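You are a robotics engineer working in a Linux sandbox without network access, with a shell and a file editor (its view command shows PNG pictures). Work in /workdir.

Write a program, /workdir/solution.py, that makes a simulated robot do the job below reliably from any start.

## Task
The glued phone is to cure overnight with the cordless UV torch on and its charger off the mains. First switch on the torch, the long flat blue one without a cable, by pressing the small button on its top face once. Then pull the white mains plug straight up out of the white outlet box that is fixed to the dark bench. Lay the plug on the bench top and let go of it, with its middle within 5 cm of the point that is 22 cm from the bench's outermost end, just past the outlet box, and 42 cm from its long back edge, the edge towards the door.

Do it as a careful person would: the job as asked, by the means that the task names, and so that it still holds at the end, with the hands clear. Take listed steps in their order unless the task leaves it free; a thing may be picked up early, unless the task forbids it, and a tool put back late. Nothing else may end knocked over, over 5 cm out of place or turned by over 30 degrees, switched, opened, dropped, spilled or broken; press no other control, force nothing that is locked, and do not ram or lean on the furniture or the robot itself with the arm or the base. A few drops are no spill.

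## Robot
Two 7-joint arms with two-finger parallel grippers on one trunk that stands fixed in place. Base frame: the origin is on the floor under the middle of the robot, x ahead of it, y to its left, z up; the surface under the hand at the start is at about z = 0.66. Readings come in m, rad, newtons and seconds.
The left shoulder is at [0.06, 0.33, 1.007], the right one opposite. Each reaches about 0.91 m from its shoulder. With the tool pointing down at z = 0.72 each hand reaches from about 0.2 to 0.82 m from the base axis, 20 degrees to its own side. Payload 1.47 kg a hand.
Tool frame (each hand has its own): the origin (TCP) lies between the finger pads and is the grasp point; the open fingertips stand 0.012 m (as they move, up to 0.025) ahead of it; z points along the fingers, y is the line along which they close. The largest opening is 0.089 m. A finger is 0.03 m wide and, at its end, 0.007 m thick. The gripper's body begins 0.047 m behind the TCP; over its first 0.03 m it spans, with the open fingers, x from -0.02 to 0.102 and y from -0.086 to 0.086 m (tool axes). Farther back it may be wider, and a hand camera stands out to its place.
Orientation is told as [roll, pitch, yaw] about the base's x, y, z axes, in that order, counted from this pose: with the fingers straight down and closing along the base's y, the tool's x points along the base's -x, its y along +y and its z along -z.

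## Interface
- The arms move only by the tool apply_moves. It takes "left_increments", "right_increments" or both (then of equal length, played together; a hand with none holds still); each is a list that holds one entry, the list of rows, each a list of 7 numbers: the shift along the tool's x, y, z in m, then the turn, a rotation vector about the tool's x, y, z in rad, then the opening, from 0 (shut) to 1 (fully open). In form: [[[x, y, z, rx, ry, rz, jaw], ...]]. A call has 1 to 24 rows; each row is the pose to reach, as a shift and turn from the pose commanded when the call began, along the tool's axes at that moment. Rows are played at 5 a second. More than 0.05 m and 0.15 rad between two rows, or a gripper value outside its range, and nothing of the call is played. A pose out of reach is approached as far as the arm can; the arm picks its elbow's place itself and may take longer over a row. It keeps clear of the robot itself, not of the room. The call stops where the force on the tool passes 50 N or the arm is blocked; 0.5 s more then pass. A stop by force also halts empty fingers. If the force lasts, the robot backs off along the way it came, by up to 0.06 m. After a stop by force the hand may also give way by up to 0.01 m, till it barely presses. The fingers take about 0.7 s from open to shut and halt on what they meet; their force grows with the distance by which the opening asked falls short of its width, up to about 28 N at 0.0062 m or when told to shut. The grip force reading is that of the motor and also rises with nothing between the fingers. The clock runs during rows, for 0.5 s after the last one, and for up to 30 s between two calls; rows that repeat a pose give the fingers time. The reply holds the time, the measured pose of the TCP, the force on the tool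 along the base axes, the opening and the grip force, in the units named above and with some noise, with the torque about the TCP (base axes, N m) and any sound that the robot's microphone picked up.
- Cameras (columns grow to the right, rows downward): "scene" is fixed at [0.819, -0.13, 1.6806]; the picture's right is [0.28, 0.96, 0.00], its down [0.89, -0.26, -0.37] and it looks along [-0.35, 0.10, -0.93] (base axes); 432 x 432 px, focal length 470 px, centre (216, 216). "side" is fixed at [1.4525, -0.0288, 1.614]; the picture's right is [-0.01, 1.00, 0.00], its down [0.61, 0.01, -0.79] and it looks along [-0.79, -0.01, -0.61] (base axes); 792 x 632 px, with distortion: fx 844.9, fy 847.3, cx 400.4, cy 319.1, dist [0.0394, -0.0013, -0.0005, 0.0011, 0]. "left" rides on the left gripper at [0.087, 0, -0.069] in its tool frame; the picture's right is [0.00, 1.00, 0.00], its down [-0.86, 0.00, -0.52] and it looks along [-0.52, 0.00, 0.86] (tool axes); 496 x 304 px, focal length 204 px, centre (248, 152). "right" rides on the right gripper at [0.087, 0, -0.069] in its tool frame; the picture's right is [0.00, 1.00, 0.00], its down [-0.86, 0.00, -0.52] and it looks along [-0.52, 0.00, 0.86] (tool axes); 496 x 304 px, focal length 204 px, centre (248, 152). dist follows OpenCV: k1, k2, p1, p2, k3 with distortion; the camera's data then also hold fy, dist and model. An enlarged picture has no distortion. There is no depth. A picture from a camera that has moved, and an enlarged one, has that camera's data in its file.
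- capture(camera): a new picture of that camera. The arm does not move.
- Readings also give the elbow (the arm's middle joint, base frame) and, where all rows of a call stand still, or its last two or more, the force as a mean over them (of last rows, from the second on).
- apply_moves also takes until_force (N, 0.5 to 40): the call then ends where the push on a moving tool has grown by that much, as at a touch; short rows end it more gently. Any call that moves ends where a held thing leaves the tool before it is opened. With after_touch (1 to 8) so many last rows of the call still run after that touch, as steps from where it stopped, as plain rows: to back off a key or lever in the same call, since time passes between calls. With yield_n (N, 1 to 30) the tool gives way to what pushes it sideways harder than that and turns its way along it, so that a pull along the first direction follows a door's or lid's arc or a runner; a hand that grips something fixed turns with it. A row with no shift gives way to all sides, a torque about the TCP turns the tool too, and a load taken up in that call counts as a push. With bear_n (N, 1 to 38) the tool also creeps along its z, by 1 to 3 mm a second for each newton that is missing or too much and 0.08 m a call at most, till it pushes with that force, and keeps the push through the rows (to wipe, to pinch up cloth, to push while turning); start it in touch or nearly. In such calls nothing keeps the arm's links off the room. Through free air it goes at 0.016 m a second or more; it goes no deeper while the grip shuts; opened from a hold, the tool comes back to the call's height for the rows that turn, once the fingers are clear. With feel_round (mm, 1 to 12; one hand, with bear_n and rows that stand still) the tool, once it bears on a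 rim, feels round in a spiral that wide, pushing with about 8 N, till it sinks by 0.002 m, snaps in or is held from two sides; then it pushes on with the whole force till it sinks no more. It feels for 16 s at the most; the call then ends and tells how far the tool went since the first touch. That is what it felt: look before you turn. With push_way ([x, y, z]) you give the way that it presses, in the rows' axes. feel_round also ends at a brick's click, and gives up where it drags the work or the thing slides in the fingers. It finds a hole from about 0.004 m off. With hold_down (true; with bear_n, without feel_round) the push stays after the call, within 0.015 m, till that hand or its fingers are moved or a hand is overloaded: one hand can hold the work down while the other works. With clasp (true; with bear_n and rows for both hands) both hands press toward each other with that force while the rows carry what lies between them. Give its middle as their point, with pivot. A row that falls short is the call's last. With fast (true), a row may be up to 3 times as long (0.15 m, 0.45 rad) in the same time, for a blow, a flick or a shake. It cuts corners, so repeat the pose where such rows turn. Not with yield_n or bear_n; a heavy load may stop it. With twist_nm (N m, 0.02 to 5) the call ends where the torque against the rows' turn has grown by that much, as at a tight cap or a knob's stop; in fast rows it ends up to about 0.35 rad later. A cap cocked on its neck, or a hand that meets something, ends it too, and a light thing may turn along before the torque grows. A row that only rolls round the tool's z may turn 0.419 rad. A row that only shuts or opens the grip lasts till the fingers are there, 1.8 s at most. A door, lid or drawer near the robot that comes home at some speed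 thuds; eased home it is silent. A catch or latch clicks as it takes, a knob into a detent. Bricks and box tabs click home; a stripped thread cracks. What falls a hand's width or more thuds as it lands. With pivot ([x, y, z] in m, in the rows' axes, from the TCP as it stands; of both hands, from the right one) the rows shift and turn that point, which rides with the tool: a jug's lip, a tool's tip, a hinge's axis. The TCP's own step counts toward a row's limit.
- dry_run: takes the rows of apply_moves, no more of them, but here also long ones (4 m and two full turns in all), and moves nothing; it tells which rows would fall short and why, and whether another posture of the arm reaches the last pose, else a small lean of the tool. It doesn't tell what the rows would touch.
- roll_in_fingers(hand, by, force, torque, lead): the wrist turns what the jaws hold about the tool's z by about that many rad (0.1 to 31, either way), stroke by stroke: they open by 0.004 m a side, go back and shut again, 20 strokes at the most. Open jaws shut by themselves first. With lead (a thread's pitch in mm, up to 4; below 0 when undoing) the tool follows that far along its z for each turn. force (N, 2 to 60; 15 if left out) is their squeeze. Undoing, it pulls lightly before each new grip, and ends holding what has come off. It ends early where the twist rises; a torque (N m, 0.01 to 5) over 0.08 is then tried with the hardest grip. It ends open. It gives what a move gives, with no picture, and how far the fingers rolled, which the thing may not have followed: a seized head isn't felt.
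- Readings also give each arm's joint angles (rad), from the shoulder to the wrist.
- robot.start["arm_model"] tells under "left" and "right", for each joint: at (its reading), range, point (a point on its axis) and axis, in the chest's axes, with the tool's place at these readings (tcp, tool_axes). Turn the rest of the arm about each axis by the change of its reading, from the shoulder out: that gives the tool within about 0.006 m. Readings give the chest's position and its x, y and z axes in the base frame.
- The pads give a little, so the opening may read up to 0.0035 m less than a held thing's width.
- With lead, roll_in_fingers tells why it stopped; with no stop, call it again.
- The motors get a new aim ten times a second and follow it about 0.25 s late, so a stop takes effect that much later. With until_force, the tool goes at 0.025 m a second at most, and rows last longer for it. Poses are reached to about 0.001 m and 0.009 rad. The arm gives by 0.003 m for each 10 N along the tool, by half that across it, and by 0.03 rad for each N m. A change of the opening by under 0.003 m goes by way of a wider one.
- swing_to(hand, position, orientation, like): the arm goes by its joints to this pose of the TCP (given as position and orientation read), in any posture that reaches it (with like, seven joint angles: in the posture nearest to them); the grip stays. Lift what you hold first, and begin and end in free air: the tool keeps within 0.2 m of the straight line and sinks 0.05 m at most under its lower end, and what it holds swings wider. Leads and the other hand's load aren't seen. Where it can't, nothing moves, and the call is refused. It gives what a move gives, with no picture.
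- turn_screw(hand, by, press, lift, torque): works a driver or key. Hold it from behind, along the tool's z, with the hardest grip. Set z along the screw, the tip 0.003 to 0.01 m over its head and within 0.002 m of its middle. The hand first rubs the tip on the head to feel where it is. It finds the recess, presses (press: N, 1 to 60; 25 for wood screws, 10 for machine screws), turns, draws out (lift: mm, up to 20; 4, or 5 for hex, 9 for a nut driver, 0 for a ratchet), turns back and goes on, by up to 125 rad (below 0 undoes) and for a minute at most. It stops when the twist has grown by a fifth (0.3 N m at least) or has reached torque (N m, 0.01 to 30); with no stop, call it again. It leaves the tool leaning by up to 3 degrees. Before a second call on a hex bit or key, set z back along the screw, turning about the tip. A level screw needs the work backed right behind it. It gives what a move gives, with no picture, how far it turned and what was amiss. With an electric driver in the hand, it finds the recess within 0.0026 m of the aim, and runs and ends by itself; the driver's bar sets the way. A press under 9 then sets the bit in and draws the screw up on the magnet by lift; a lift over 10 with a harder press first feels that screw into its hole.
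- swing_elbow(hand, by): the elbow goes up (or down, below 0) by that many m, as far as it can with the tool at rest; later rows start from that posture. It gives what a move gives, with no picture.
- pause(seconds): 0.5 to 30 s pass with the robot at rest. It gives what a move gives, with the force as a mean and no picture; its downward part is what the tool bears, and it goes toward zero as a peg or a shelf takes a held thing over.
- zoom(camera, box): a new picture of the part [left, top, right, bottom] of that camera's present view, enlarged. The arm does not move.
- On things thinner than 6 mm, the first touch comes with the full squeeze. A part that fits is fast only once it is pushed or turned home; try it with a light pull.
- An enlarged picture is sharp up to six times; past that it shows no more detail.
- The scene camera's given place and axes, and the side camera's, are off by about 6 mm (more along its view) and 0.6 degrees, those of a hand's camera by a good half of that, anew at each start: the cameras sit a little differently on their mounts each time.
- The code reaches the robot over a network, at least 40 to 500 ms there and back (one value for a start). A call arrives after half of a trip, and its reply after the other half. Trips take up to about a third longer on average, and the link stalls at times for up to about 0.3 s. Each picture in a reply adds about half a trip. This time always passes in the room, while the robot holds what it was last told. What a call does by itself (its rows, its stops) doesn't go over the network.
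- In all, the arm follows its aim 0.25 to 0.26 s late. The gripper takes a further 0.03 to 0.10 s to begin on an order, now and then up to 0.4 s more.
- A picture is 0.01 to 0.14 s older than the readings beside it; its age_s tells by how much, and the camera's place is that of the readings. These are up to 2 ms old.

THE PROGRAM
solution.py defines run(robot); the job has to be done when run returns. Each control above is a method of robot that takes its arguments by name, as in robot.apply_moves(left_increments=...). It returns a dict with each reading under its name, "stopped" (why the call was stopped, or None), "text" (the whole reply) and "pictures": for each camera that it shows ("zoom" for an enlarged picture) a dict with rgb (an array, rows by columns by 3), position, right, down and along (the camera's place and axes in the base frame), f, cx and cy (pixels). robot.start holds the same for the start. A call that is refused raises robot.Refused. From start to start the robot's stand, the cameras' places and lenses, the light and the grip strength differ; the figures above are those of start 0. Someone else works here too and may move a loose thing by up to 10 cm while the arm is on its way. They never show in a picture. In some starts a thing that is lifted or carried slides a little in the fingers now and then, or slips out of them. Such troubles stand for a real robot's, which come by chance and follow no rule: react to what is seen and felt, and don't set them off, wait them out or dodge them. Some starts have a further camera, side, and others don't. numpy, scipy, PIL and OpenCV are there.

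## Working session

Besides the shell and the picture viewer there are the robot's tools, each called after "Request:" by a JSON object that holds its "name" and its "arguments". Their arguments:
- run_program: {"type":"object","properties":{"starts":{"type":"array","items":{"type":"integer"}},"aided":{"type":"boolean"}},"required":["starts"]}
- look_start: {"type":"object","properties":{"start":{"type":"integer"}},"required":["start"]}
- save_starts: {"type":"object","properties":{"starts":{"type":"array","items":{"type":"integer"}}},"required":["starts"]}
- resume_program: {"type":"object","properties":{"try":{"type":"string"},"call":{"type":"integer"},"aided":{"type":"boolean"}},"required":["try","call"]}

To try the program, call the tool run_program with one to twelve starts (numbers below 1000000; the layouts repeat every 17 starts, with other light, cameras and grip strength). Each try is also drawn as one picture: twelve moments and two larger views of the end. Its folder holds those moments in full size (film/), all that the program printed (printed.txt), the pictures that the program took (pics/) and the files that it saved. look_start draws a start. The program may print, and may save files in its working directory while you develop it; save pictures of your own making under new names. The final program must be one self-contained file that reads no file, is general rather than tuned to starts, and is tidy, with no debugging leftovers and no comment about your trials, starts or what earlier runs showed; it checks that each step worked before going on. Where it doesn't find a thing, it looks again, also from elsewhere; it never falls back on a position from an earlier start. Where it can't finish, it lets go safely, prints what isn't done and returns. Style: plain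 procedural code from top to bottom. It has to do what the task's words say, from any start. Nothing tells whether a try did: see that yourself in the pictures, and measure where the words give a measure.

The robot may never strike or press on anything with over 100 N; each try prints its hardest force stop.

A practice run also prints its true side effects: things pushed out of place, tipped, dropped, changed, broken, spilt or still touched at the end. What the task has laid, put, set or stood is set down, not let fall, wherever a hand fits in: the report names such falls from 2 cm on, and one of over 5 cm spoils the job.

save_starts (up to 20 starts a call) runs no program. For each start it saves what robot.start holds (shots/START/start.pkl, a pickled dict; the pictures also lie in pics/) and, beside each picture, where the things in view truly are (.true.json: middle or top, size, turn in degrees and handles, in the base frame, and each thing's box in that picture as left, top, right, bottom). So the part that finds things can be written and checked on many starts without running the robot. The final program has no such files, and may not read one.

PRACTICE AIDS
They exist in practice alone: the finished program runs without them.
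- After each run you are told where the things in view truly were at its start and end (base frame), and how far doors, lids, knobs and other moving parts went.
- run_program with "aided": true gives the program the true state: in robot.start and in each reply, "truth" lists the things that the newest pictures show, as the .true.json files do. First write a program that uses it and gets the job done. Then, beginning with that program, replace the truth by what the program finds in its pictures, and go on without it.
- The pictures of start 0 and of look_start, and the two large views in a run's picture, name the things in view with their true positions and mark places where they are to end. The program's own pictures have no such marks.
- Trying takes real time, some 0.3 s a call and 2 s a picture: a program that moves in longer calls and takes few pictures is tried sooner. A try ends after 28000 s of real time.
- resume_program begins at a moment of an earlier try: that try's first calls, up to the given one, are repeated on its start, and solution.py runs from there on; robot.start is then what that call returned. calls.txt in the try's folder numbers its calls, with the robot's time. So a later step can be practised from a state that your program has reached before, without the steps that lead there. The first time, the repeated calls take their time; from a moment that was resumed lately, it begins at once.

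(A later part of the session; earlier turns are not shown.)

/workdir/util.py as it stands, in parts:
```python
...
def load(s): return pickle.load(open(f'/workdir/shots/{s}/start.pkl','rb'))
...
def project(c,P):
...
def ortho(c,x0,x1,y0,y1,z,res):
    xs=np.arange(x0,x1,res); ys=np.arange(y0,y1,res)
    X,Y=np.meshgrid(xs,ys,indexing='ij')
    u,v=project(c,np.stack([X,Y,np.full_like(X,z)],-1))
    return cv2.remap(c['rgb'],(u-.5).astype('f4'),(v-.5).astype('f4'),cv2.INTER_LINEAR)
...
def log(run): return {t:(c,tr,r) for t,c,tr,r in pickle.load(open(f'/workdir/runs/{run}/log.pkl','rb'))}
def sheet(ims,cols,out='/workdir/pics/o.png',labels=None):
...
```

View /workdir/pics/o.png

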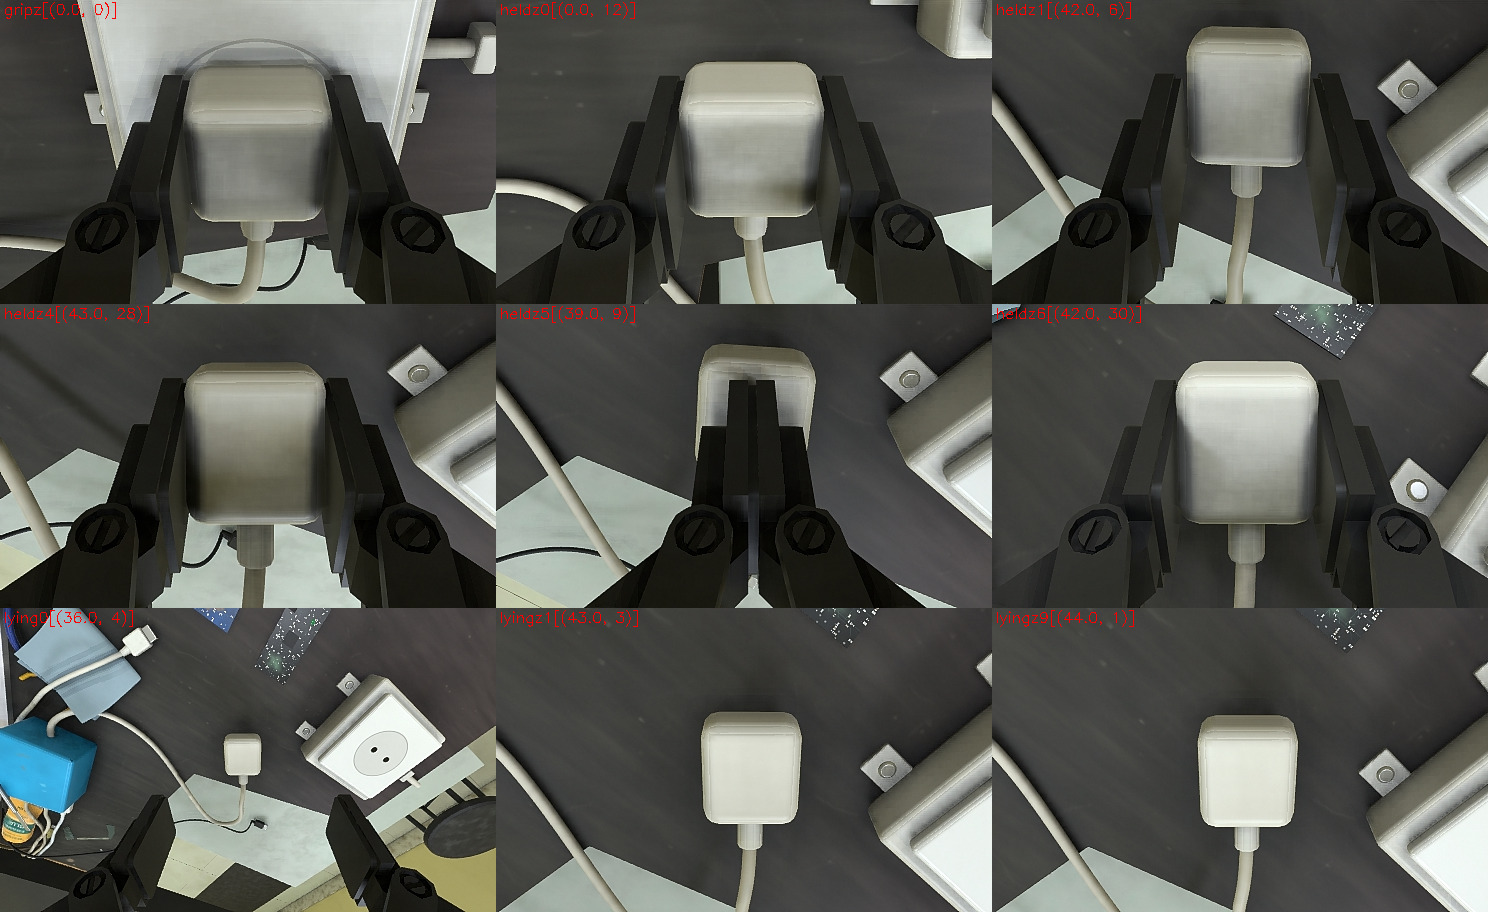

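```bash
cd /workdir && ls && cat util.py && cat head2.py && cat collect.py
```

```text
collect.py
head.py
head2.py
mont.py
pics
runs
shots
solution.py
start0
tab.py
util.py
import numpy as np, cv2, pickle, json
from PIL import Image
def load(s): return pickle.load(open(f'/workdir/shots/{s}/start.pkl','rb'))
def loadpic(path):
    c=json.load(open(path.replace('.png','.json')))
    c['rgb']=np.array(Image.open(path).convert('RGB'))
    return c
def project(c,P):
    d=np.asarray(P,float)-np.asarray(c['position'])
    z=d@np.asarray(c['along']); x=d@np.asarray(c['right'])/z; y=d@np.asarray(c['down'])/z
    if c.get('dist') is not None:
        k1,k2,p1,p2,k3=c['dist']; r=x*x+y*y; g=1+k1*r+k2*r*r+k3*r**3
        x,y=x*g+2*p1*x*y+p2*(r+2*x*x), y*g+p1*(r+2*y*y)+2*p2*x*y
    u=c['f']*x+c['cx']; v=c.get('fy',c['f'])*y+c['cy']
    u=np.where(z>0,u,-1e4)
    return u,v
def ortho(c,x0,x1,y0,y1,z,res):
    xs=np.arange(x0,x1,res); ys=np.arange(y0,y1,res)
    X,Y=np.meshgrid(xs,ys,indexing='ij')
    u,v=project(c,np.stack([X,Y,np.full_like(X,z)],-1))
    return cv2.remap(c['rgb'],(u-.5).astype('f4'),(v-.5).astype('f4'),cv2.INTER_LINEAR)
def grid(im,x0,x1,y0,y1,res,step=0.1):
    im=im.copy()
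    for x in np.arange(np.ceil(x0/step)*step,x1,step):
        r=int(round((x-x0)/res)); cv2.line(im,(0,r),(im.shape[1],r),(255,255,0),1); cv2.putText(im,f'{x:.2f}',(2,r-2),0,.4,(255,0,0),1)
    for y in np.arange(np.ceil(y0/step)*step,y1,step):
        r=int(round((y-y0)/res)); cv2.line(im,(r,0),(r,im.shape[0]),(255,255,0),1); cv2.putText(im,f'{y:.2f}',(r+2,12),0,.4,(255,0,0),1)
    return im
def ray(c,u,v):
    d=np.asarray(c['along'])+(u-c['cx'])/c['f']*np.asarray(c['right'])+(v-c['cy'])/c.get('fy',c['f'])*np.asarray(c['down'])
    return d/np.linalg.norm(d)
def hit(c,u,v,z):
    d=ray(c,u,v); p=np.asarray(c['position']); return p+d*(z-p[2])/d[2]
def log(run): return {t:(c,tr,r) for t,c,tr,r in pickle.load(open(f'/workdir/runs/{run}/log.pkl','rb'))}
def sheet(ims,cols,out='/workdir/pics/o.png',labels=None):
    ims=[np.dstack([i]*3) if i.ndim==2 else i for i in ims]
    h=max(i.shape[0] for i in ims); w=max(i.shape[1] for i in ims)
    W=np.zeros((h*((len(ims)+cols-1)//cols),w*cols,3),'u1')
    for k,i in enumerate(ims):
        y,x=h*(k//cols),w*(k%cols); W[y:y+i.shape[0],x:x+i.shape[1]]=i
        if labels: cv2.putText(W,str(labels[k]),(x+3,y+14),0,.5,(255,0,0),1)
    Image.fromarray(W).save(out)
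import numpy as np, cv2, pickle
from scipy.spatial.transform import Rotation as Rot
DOWN=np.diag([-1.,1.,-1.]); UP=np.array([0,0,1.])
L={}; LOG=[]
def axes(yaw=0,pitch=0): return Rot.from_euler('yz',[pitch,yaw]).as_matrix()@DOWN
def pose(h): return np.array(L[h+'_position']),Rot.from_euler('xyz',L[h+'_orientation']).as_matrix()@DOWN
def T(name):
    for t in L.get('truth',[]):
        if t['name']==name: return t
def show(tag,h):
    st=L; t=T('charger plug'); b=T('uv torch button')
    print(tag,st['time'],st[h+'_position'],st[h+'_orientation'],'F',st[h+'_force'],st[h+'_grip_width'],st[h+'_grasp_force'],st['stopped'] and st['stopped'][:90],[l for l in st['text'].split('\n') if not l.startswith(('left_','right_','chest','time','left joints','right joints','stopped'))], t and (t['centre'],t['yaw'],t['tilt']), b and b['centre'])
def play(robot,h,rows,**kw):
    L.update(robot.apply_moves(**{h+'_increments':[[list(map(float,r)) for r in rows]]},**kw))
def go(robot,h,p,R,jaw,step=0.04,**kw):
    for _ in range(6):
        p0,R0=pose(h); d=R0.T@(p-p0); w=Rot.from_matrix(R0.T@R).as_rotvec()
        n=int(max(1,np.ceil(np.linalg.norm(d)/step),np.ceil(np.linalg.norm(w)/0.12)))
        rows=[[*(d*k/n),*(w*k/n),jaw] for k in range(1,n+1)][:22]
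        play(robot,h,rows+[rows[-1]]*2,**kw)
        if n<=22 or L['stopped']: break
    p0,R0=pose(h); e=np.linalg.norm(p0-p); a=Rot.from_matrix(R0.T@R).magnitude()
    if e>0.006 or a>0.03: show(f'OFF {e:.4f} {a:.3f}',h)
def project(c,P):
    d=np.asarray(P,float)-np.asarray(c['position']); z=d@np.asarray(c['along'])
    return np.array([c['f']*(d@np.asarray(c['right']))/z+c['cx'], c['f']*(d@np.asarray(c['down']))/z+c['cy']])
def cap(robot,cam,tag):
    r=robot.capture(camera=cam); L.update(r); c=r['pictures'][cam]; LOG.append((tag,c,r.get('truth'),{k:v for k,v in L.items() if k.startswith(('left','right'))})); return c
def zoom(robot,cam,c,P,rad,tag):
    u,v=project(c,P); H,W=c['rgb'].shape[:2]; half=min(H//2,max(26,rad*c['f']/((P-c['position'])@c['along'])))
    u=np.clip(u,half,W-half); v=np.clip(v,half,H-half)
    r=robot.zoom(camera=cam,box=[int(u-half),int(v-half),int(u+half),int(v+half)]); L.update(r); LOG.append((tag,r['pictures']['zoom'],r.get('truth'),{k:v for k,v in L.items() if k.startswith(('left','right'))}))
import numpy as np, cv2, pickle
from scipy.spatial.transform import Rotation as Rot
DOWN=np.diag([-1.,1.,-1.]); UP=np.array([0,0,1.])
L={}; LOG=[]
def axes(yaw=0,pitch=0): return Rot.from_euler('yz',[pitch,yaw]).as_matrix()@DOWN
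def pose(h): return np.array(L[h+'_position']),Rot.from_euler('xyz',L[h+'_orientation']).as_matrix()@DOWN
def T(name):
    for t in L.get('truth',[]):
        if t['name']==name: return t
def show(tag,h):
    st=L; t=T('charger plug'); b=T('uv torch button')
    print(tag,st['time'],st[h+'_position'],st[h+'_orientation'],'F',st[h+'_force'],st[h+'_grip_width'],st[h+'_grasp_force'],st['stopped'] and st['stopped'][:90],[l for l in st['text'].split('\n') if not l.startswith(('left_','right_','chest','time','left joints','right joints','stopped'))], t and (t['centre'],t['yaw'],t['tilt']), b and b['centre'])
def play(robot,h,rows,**kw):
    L.update(robot.apply_moves(**{h+'_increments':[[list(map(float,r)) for r in rows]]},**kw))
def go(robot,h,p,R,jaw,step=0.04,**kw):
    for _ in range(6):
        p0,R0=pose(h); d=R0.T@(p-p0); w=Rot.from_matrix(R0.T@R).as_rotvec()
        n=int(max(1,np.ceil(np.linalg.norm(d)/step),np.ceil(np.linalg.norm(w)/0.12)))
        rows=[[*(d*k/n),*(w*k/n),jaw] for k in range(1,n+1)][:22]
        play(robot,h,rows+[rows[-1]]*2,**kw)
        if n<=22 or L['stopped']: break
    p0,R0=pose(h); e=np.linalg.norm(p0-p); a=Rot.from_matrix(R0.T@R).magnitude()
    if e>0.003 or a>0.02: show(f'OFF {e:.4f} {a:.3f}',h)
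def project(c,P):
    d=np.asarray(P,float)-np.asarray(c['position']); z=d@np.asarray(c['along'])
    return np.array([c['f']*(d@np.asarray(c['right']))/z+c['cx'], c['f']*(d@np.asarray(c['down']))/z+c['cy']])
def cap(robot,cam,tag):
    r=robot.capture(camera=cam); L.update(r); c=r['pictures'][cam]; LOG.append((tag,c,r.get('truth'),{k:v for k,v in r.items() if k.startswith(('left','right'))})); return c
def zoom(robot,cam,c,P,rad,tag):
    u,v=project(c,P); H,W=c['rgb'].shape[:2]; half=min(H//2,max(26,rad*c['f']/((P-c['position'])@c['along'])))
    u=np.clip(u,half,W-half); v=np.clip(v,half,H-half)
    r=robot.zoom(camera=cam,box=[int(u-half),int(v-half),int(u+half),int(v+half)]); L.update(r); LOG.append((tag,r['pictures']['zoom'],r.get('truth'),{k:v for k,v in r.items() if k.startswith(('left','right'))}))
def run(robot):
    L.update(robot.start)
    b=np.array(T('uv torch button')['centre']); pl=np.array(T('charger plug')['centre'])
    go(robot,'left',np.array([0.45,0.22,1.06]),axes(),1); cap(robot,'left','surveyL0')
    go(robot,'left',np.array([0.45,0.12,1.06]),axes(),1); cap(robot,'left','surveyL1')
    for k,yaw in enumerate((0.19+1.57,0.19)):
        R=axes(yaw); go(robot,'left',b+R@[-0.02,0,-0.11],R,1); c=cap(robot,'left',f'torch{k}')
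        b=np.array(T('uv torch button')['centre']); show('torch','left')
        zoom(robot,'left',c,b,0.08,f'torchz{k}')
    R=axes(0.19,0.09); tip=np.array([-0.012,0.007,0.025]); p=b+axes(0.19)@[-0.003,0.0035,0]-R@tip
    go(robot,'left',p+UP*0.05,R,0); go(robot,'left',p+UP*0.012,R,0,step=0.02); c=cap(robot,'left','hover'); show('hover','left')
    for _ in range(2):
        dn=R.T@-UP
        play(robot,'left',[[*(dn*0.0006*k),0,0,0,0] for k in range(1,22)]+[[*(-dn*0.003*k),0,0,0,0] for k in (1,2,3)],until_force=3.5,after_touch=3); show('press','left')
        if L['stopped']: break
    go(robot,'left',p+UP*0.1,R,0); go(robot,'left',np.array([0.40,0.28,1.06]),axes(),1)
    go(robot,'right',np.array([0.55,-0.27,1.08]),axes(),1); cap(robot,'right','surveyR0')
    go(robot,'right',np.array([0.55,-0.17,1.08]),axes(),1); cap(robot,'right','surveyR1')
    go(robot,'right',pl+[-0.02,-0.0,0.28],axes(0,-0.3),1); cap(robot,'right','corner'); show('corner','right')
    for k,yaw in enumerate((-1.57,0)):
        R=axes(yaw); go(robot,'right',pl+R@[-0.02,0,-0.14],R,1); c=cap(robot,'right',f'box{k}'); show('box','right')
        zoom(robot,'right',c,pl,0.08,f'boxz{k}')
    R=axes(); go(robot,'right',pl+UP*0.04,R,0.65,step=0.02)
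    play(robot,'right',[[0,0,0.0012*k,0,0,0,0.65] for k in range(1,25)],until_force=3); show('plate','right')
    go(robot,'right',pl+UP*0.024,R,0.65)
    play(robot,'right',[[0,0,0,0,0,0,0]]); show('grip','right'); cap(robot,'right','grip')
    play(robot,'right',[[0,0,-0.002*k,0,0,0,0] for k in range(1,15)]+[[0,0,-0.028,0,0,0,0]]*2); show('pull','right'); cap(robot,'right','pulled')
    tg=pl+[-0.065,0.11,0]; tg[2]=0.76
    z=L['right_position'][2]
    go(robot,'right',np.array([tg[0],tg[1],z]),R,0,step=0.015); show('carry','right'); cap(robot,'right','carried')
    go(robot,'right',tg+UP*0.06,R,0,step=0.015); show('low','right')
    play(robot,'right',[[0,0,0.0012*k,0,0,0,0] for k in range(1,25)],until_force=2); show('down','right')
    play(robot,'right',[[0,0,0,0,0,0,j] for j in np.linspace(0.4,0.8,10)]); show('open','right')
    go(robot,'right',tg+UP*0.10,R,0.8,step=0.015); go(robot,'right',tg+UP*0.18,R,1); c=cap(robot,'right','after'); show('after','right')
    cap(robot,'scene','afterscene')
    pickle.dump(LOG,open('log.pkl','wb'))
```

View /workdir/start0/pics/000_side.png

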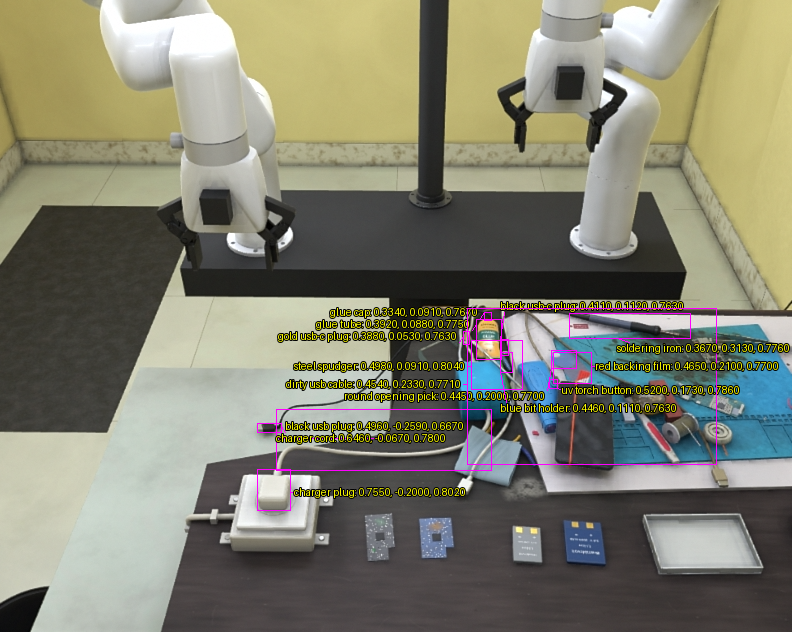

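```bash
cd /workdir && python -c "
from util import *
ims=[];lab=[]
for s in (0,1,2):
    l=log(f'008_start{s}')
    for t in ('surveyL0','surveyL1','surveyR0'):
        ims.append(l[t][0]['rgb']); lab.append(f'{s} {t}')
sheet(ims,3,labels=lab)
"; python - <<'E'
import json
for t in json.load(open('/workdir/shots/0/pics/000_scene.true.json')): print(t)
E
ls shots/0/pics
```

```text
time_s
things
000_left.json
000_left.png
000_left.true.json
000_right.json
000_right.png
000_right.true.json
000_scene.json
000_scene.png
000_scene.true.json
000_side.json
000_side.png
000_side.true.json
```

View /workdir/pics/o.png

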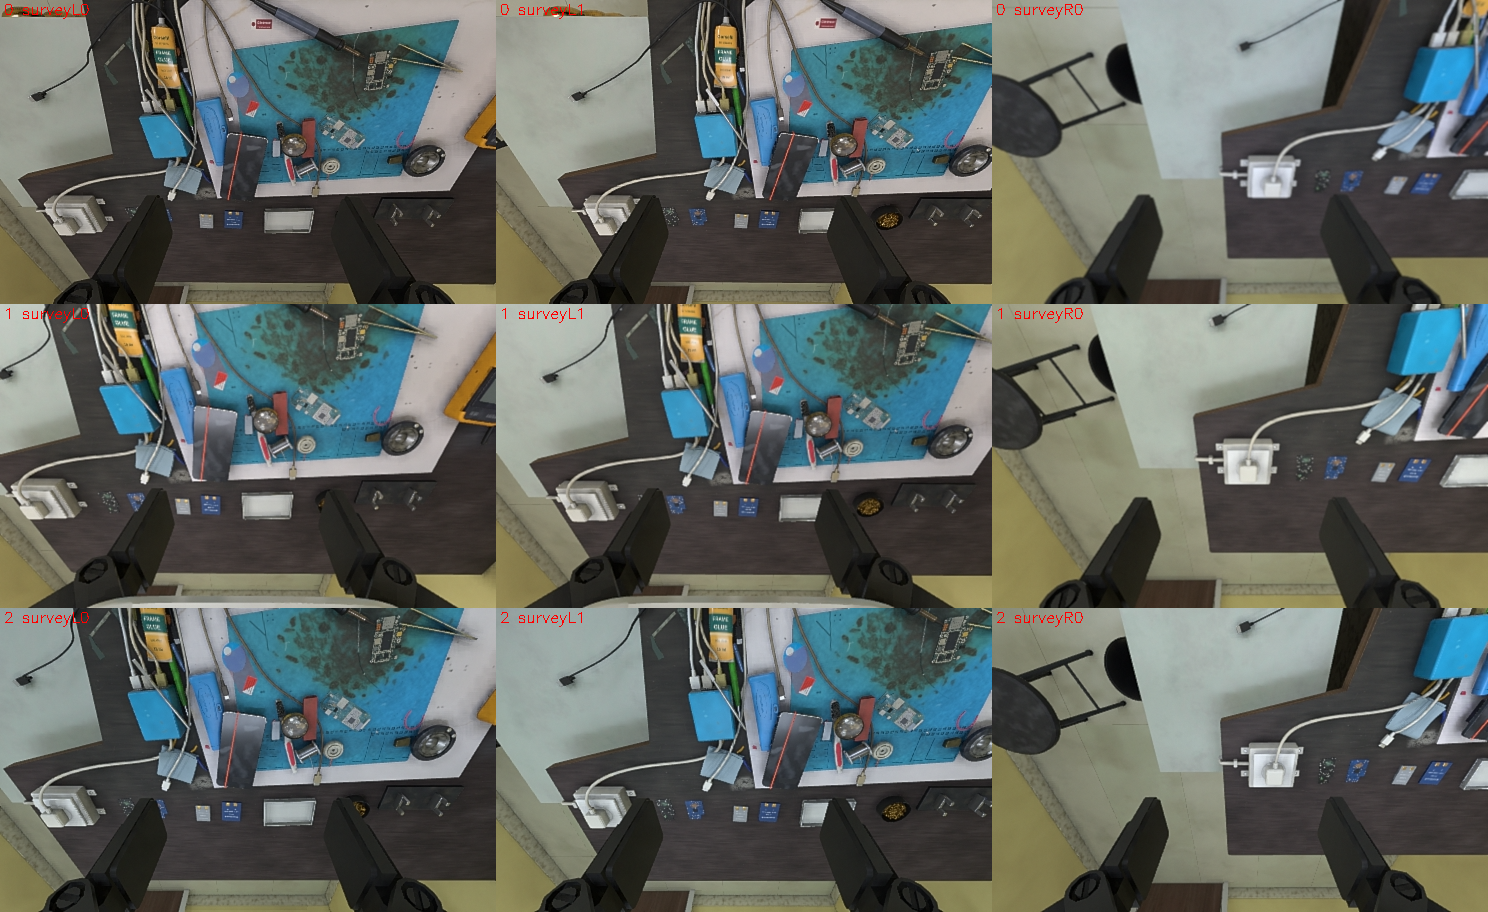

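```bash
cd /workdir && python -c "
from util import *
ims=[];lab=[]
for s in range(12):
    l=log(f'008_start{s}')
    c,tr,_=l['torchz1']
    b=[t for t in tr if t['name']=='uv torch button'][0]['centre']
    ims.append(ortho(c,b[0]-.07,b[0]+.10,b[1]-.06,b[1]+.05,b[2],0.0005)); lab.append(f'{s}')
sheet(ims,6,labels=lab)
print(c['rgb'].shape,c['f'],l['torch1'][0]['f'])
for t in tr: print(t)
"
```

```text
(304, 496, 3) 356.0 203.8
{'name': 'uv torch button', 'centre': [0.47, 0.173, 0.786], 'moves': 'slides', 'axis': [0.0, 0.0, -1.0], 'now': -0.0, 'shut_open': [0.0, 0.002]}
{'name': 'charger plug', 'centre': [0.705, -0.2, 0.802], 'size': [0.036, 0.04, 0.043], 'yaw': -90.0, 'tilt': 0, 'foot_top_z': [0.78, 0.823]}
{'name': 'uv curing torch', 'centre': [0.485, 0.16, 0.776], 'size': [0.044, 0.132, 0.019], 'yaw': -79.0, 'tilt': 0, 'foot_top_z': [0.766, 0.785]}
{'name': 'rubber band', 'centre': [0.554, 0.189, 0.791], 'size': [0.002, 0.163, 0.011], 'yaw': -101.0, 'tilt': 0, 'foot_top_z': [0.786, 0.797]}
{'name': 'smartphone', 'centre': [0.556, 0.205, 0.791], 'size': [0.076, 0.009, 0.16], 'yaw': -99.0, 'tilt': 90, 'foot_top_z': [0.786, 0.796]}
{'name': 'steel spudger', 'centre': [0.448, 0.091, 0.804], 'size': [0.005, 0.125, 0.004], 'yaw': 121.0, 'tilt': 0, 'foot_top_z': [0.802, 0.806]}
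{'name': 'brown usb-c plug', 'centre': [0.445, 0.182, 0.769], 'size': [0.01, 0.006, 0.017], 'yaw': -76.0, 'tilt': 90, 'foot_top_z': [0.766, 0.772]}
{'name': 'pull tab', 'centre': [0.553, 0.141, 0.767], 'size': [0.01, 0.008, 0.003], 'yaw': -90.0, 'tilt': 0, 'foot_top_z': [0.766, 0.769]}
{'name': 'red backing film', 'centre': [0.415, 0.21, 0.77], 'size': [0.057, 0.076, 0.0], 'yaw': -90.0, 'tilt': 1, 'foot_top_z': [0.77, 0.771]}
{'name': 'rubber block', 'centre': [0.589, 0.192, 0.776], 'size': [0.03, 0.044, 0.02], 'yaw': -100.0, 'tilt': 0, 'foot_top_z': [0.766, 0.786]}
{'name': 'contact eraser', 'centre': [0.516, 0.273, 0.773], 'size': [0.015, 0.037, 0.006], 'yaw': -90.0, 'tilt': 0, 'foot_top_z': [0.77, 0.776]}
{'name': 'round opening pick', 'centre': [0.395, 0.2, 0.77], 'size': [0.038, 0.043, 0.001], 'yaw': -90.0, 'tilt': 0, 'foot_top_z': [0.77, 0.77]}
{'name': 'usb charger', 'centre': [0.481, 0.068, 0.781], 'size': [0.066, 0.042, 0.084], 'yaw': -85.0, 'tilt': 90, 'foot_top_z': [0.76, 0.802]}
{'name': 'dirty usb cable', 'centre': [0.404, 0.233, 0.771], 'corners': [[0.612, 0.37, 0.77], [0.612, 0.37, 0.77], [0.266, 0.123, 0.769], [0.321, 0.055, 0.763]], 'top_z': 0.774}
{'name': 'gold usb plug', 'centre': [0.426, 0.083, 0.78], 'size': [0.016, 0.008, 0.02], 'yaw': -85.0, 'tilt': 90, 'foot_top_z': [0.776, 0.784]}
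{'name': 'green screwdriver', 'centre': [0.447, 0.106, 0.765], 'size': [0.011, 0.13, 0.01], 'yaw': -83.0, 'tilt': 0, 'foot_top_z': [0.76, 0.77]}
```

View /workdir/pics/o.png

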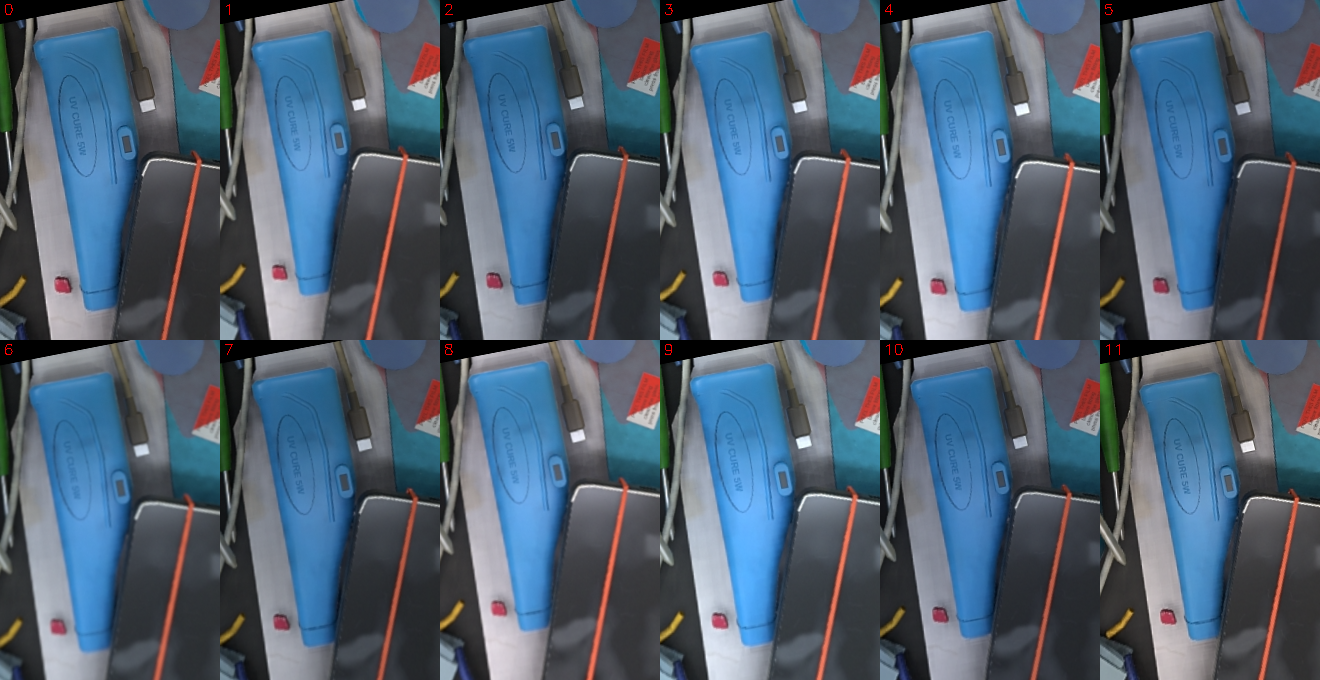

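```bash
cd /workdir && cat > t1.py <<'E'
from util import *
def T(tr,n): return [t for t in tr if t['name']==n][0]
for s in range(12):
    l=log(f'008_start{s}')
    c,tr,_=l['surveyL1']
    o=np.array(T(tr,'uv curing torch')['centre'])-[0.535,0.16,0.776]
    out=[]
    for P in ([0.52,0.155,0.785],[0.531,0.06,0.802],[0.50,0.27,0.77],[0.60,0.14,0.765],[0.70,0.2,0.76],[0.68,0.085,0.77]):
        u,v=project(c,np.array(P)+o); u=int(u);v=int(v)
        px=np.median(c['rgb'][v-2:v+3,u-2:u+3].reshape(-1,3),0).astype('u1')
        h=cv2.cvtColor(px[None,None].astype('f4')/255,cv2.COLOR_RGB2HSV)[0,0]
        out.append(f'{px} h{h[0]:.0f} s{h[1]:.2f}')
    print(s,*out,sep=' | ')
E
python t1.py
```

```text
0 | [ 91 149 203] h209 s0.55 | [ 67 155 197] h199 s0.66 | [ 60 126 146] h194 s0.59 | [172 170 177] h257 s0.04 | [45 43 44] h330 s0.04 | [136 154 162] h198 s0.16
1 | [ 96 152 206] h209 s0.53 | [ 61 153 197] h199 s0.69 | [ 57 117 139] h196 s0.59 | [152 122 133] h338 s0.20 | [47 48 50] h220 s0.06 | [144 162 173] h203 s0.17
2 | [ 93 153 211] h209 s0.56 | [ 65 154 202] h201 s0.68 | [ 53 120 144] h196 s0.63 | [149 148 163] h244 s0.09 | [44 47 51] h214 s0.14 | [138 165 181] h202 s0.24
3 | [102 171 237] h209 s0.57 | [ 76 180 235] h201 s0.68 | [ 61 133 161] h197 s0.62 | [186 186 201] h240 s0.07 | [47 50 53] h210 s0.11 | [149 175 191] h203 s0.22
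4 | [ 98 160 221] h210 s0.56 | [ 61 158 206] h200 s0.70 | [ 64 132 159] h197 s0.60 | [169 171 184] h232 s0.08 | [54 58 62] h210 s0.13 | [144 170 187] h204 s0.23
5 | [ 84 145 206] h210 s0.59 | [ 59 148 197] h201 s0.70 | [ 52 116 142] h197 s0.63 | [155 155 169] h240 s0.08 | [42 45 50] h218 s0.16 | [132 156 173] h205 s0.24
6 | [ 99 169 235] h209 s0.58 | [ 75 178 231] h200 s0.68 | [ 63 128 153] h197 s0.59 | [171 175 189] h227 s0.10 | [51 55 56] h192 s0.09 | [145 174 189] h200 s0.23
7 | [ 82 137 190] h209 s0.57 | [ 51 138 181] h200 s0.72 | [ 50 111 132] h195 s0.62 | [143 145 155] h230 s0.08 | [40 44 49] h213 s0.18 | [120 143 156] h202 s0.23
8 | [115 179 244] h210 s0.53 | [ 82 183 233] h200 s0.65 | [ 70 143 169] h196 s0.59 | [205 176 188] h335 s0.14 | [57 57 60] h240 s0.05 | [172 192 206] h205 s0.17
9 | [114 197 255] h205 s0.55 | [ 87 210 254] h196 s0.66 | [ 74 167 199] h195 s0.63 | [218 228 245] h218 s0.11 | [58 60 64] h220 s0.09 | [172 209 228] h200 s0.25
10 | [ 90 148 209] h211 s0.57 | [ 53 148 200] h201 s0.73 | [ 56 126 152] h196 s0.63 | [142 105 123] h331 s0.26 | [42 44 50] h225 s0.16 | [133 158 175] h204 s0.24
11 | [105 154 197] h208 s0.47 | [ 77 153 189] h199 s0.59 | [ 63 128 146] h193 s0.57 | [177 171 173] h340 s0.03 | [47 47 47] h0 s0.00 | [143 159 164] h194 s0.13
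```

```bash
cd /workdir && python -c "
from util import *
ims=[];lab=[]
for s in range(6):
    l=log(f'008_start{s}')
    c,tr,_=l['surveyL1']
    ims.append(ortho(c,0.25,0.85,-0.15,0.5,0.78,0.0015)); lab.append(f'{s}')
sheet(ims,3,labels=lab)
"
```

```text
(no output)
```

View /workdir/pics/o.png

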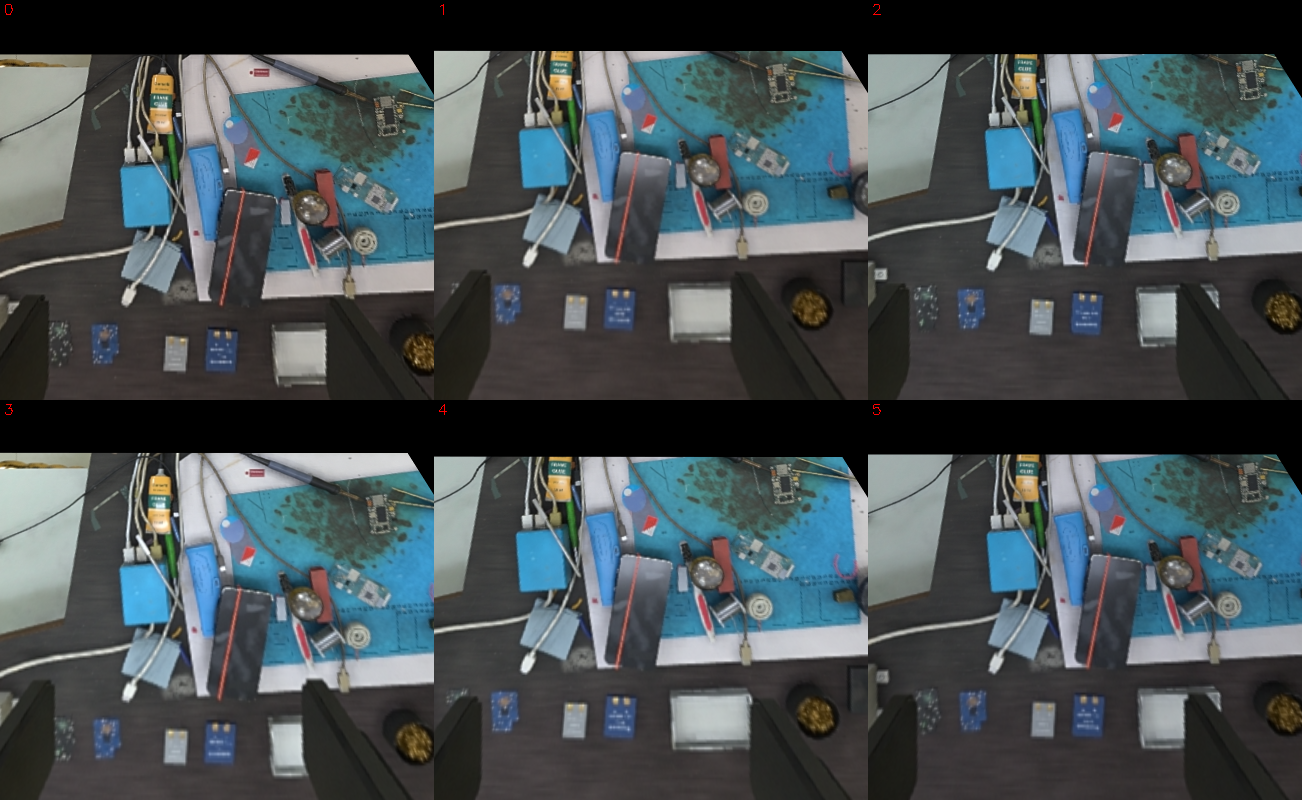

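```bash
cd /workdir && python -c "
from util import *
ims=[];lab=[]
for s in (1,2,4,5,7,8,10,11,0,3,6,9):
    l=log(f'008_start{s}')
    c,tr,_=l['boxz1' if s%3 or s==12 else 'boxz1']
    b=[t for t in tr if t['name']=='charger plug'][0]['centre']
    ims.append(ortho(c,b[0]-.08,b[0]+.08,b[1]-.08,b[1]+.08,0.823,0.0005)); lab.append(f'{s}')
sheet(ims,4,labels=lab)
"
```

```text
(no output)
```

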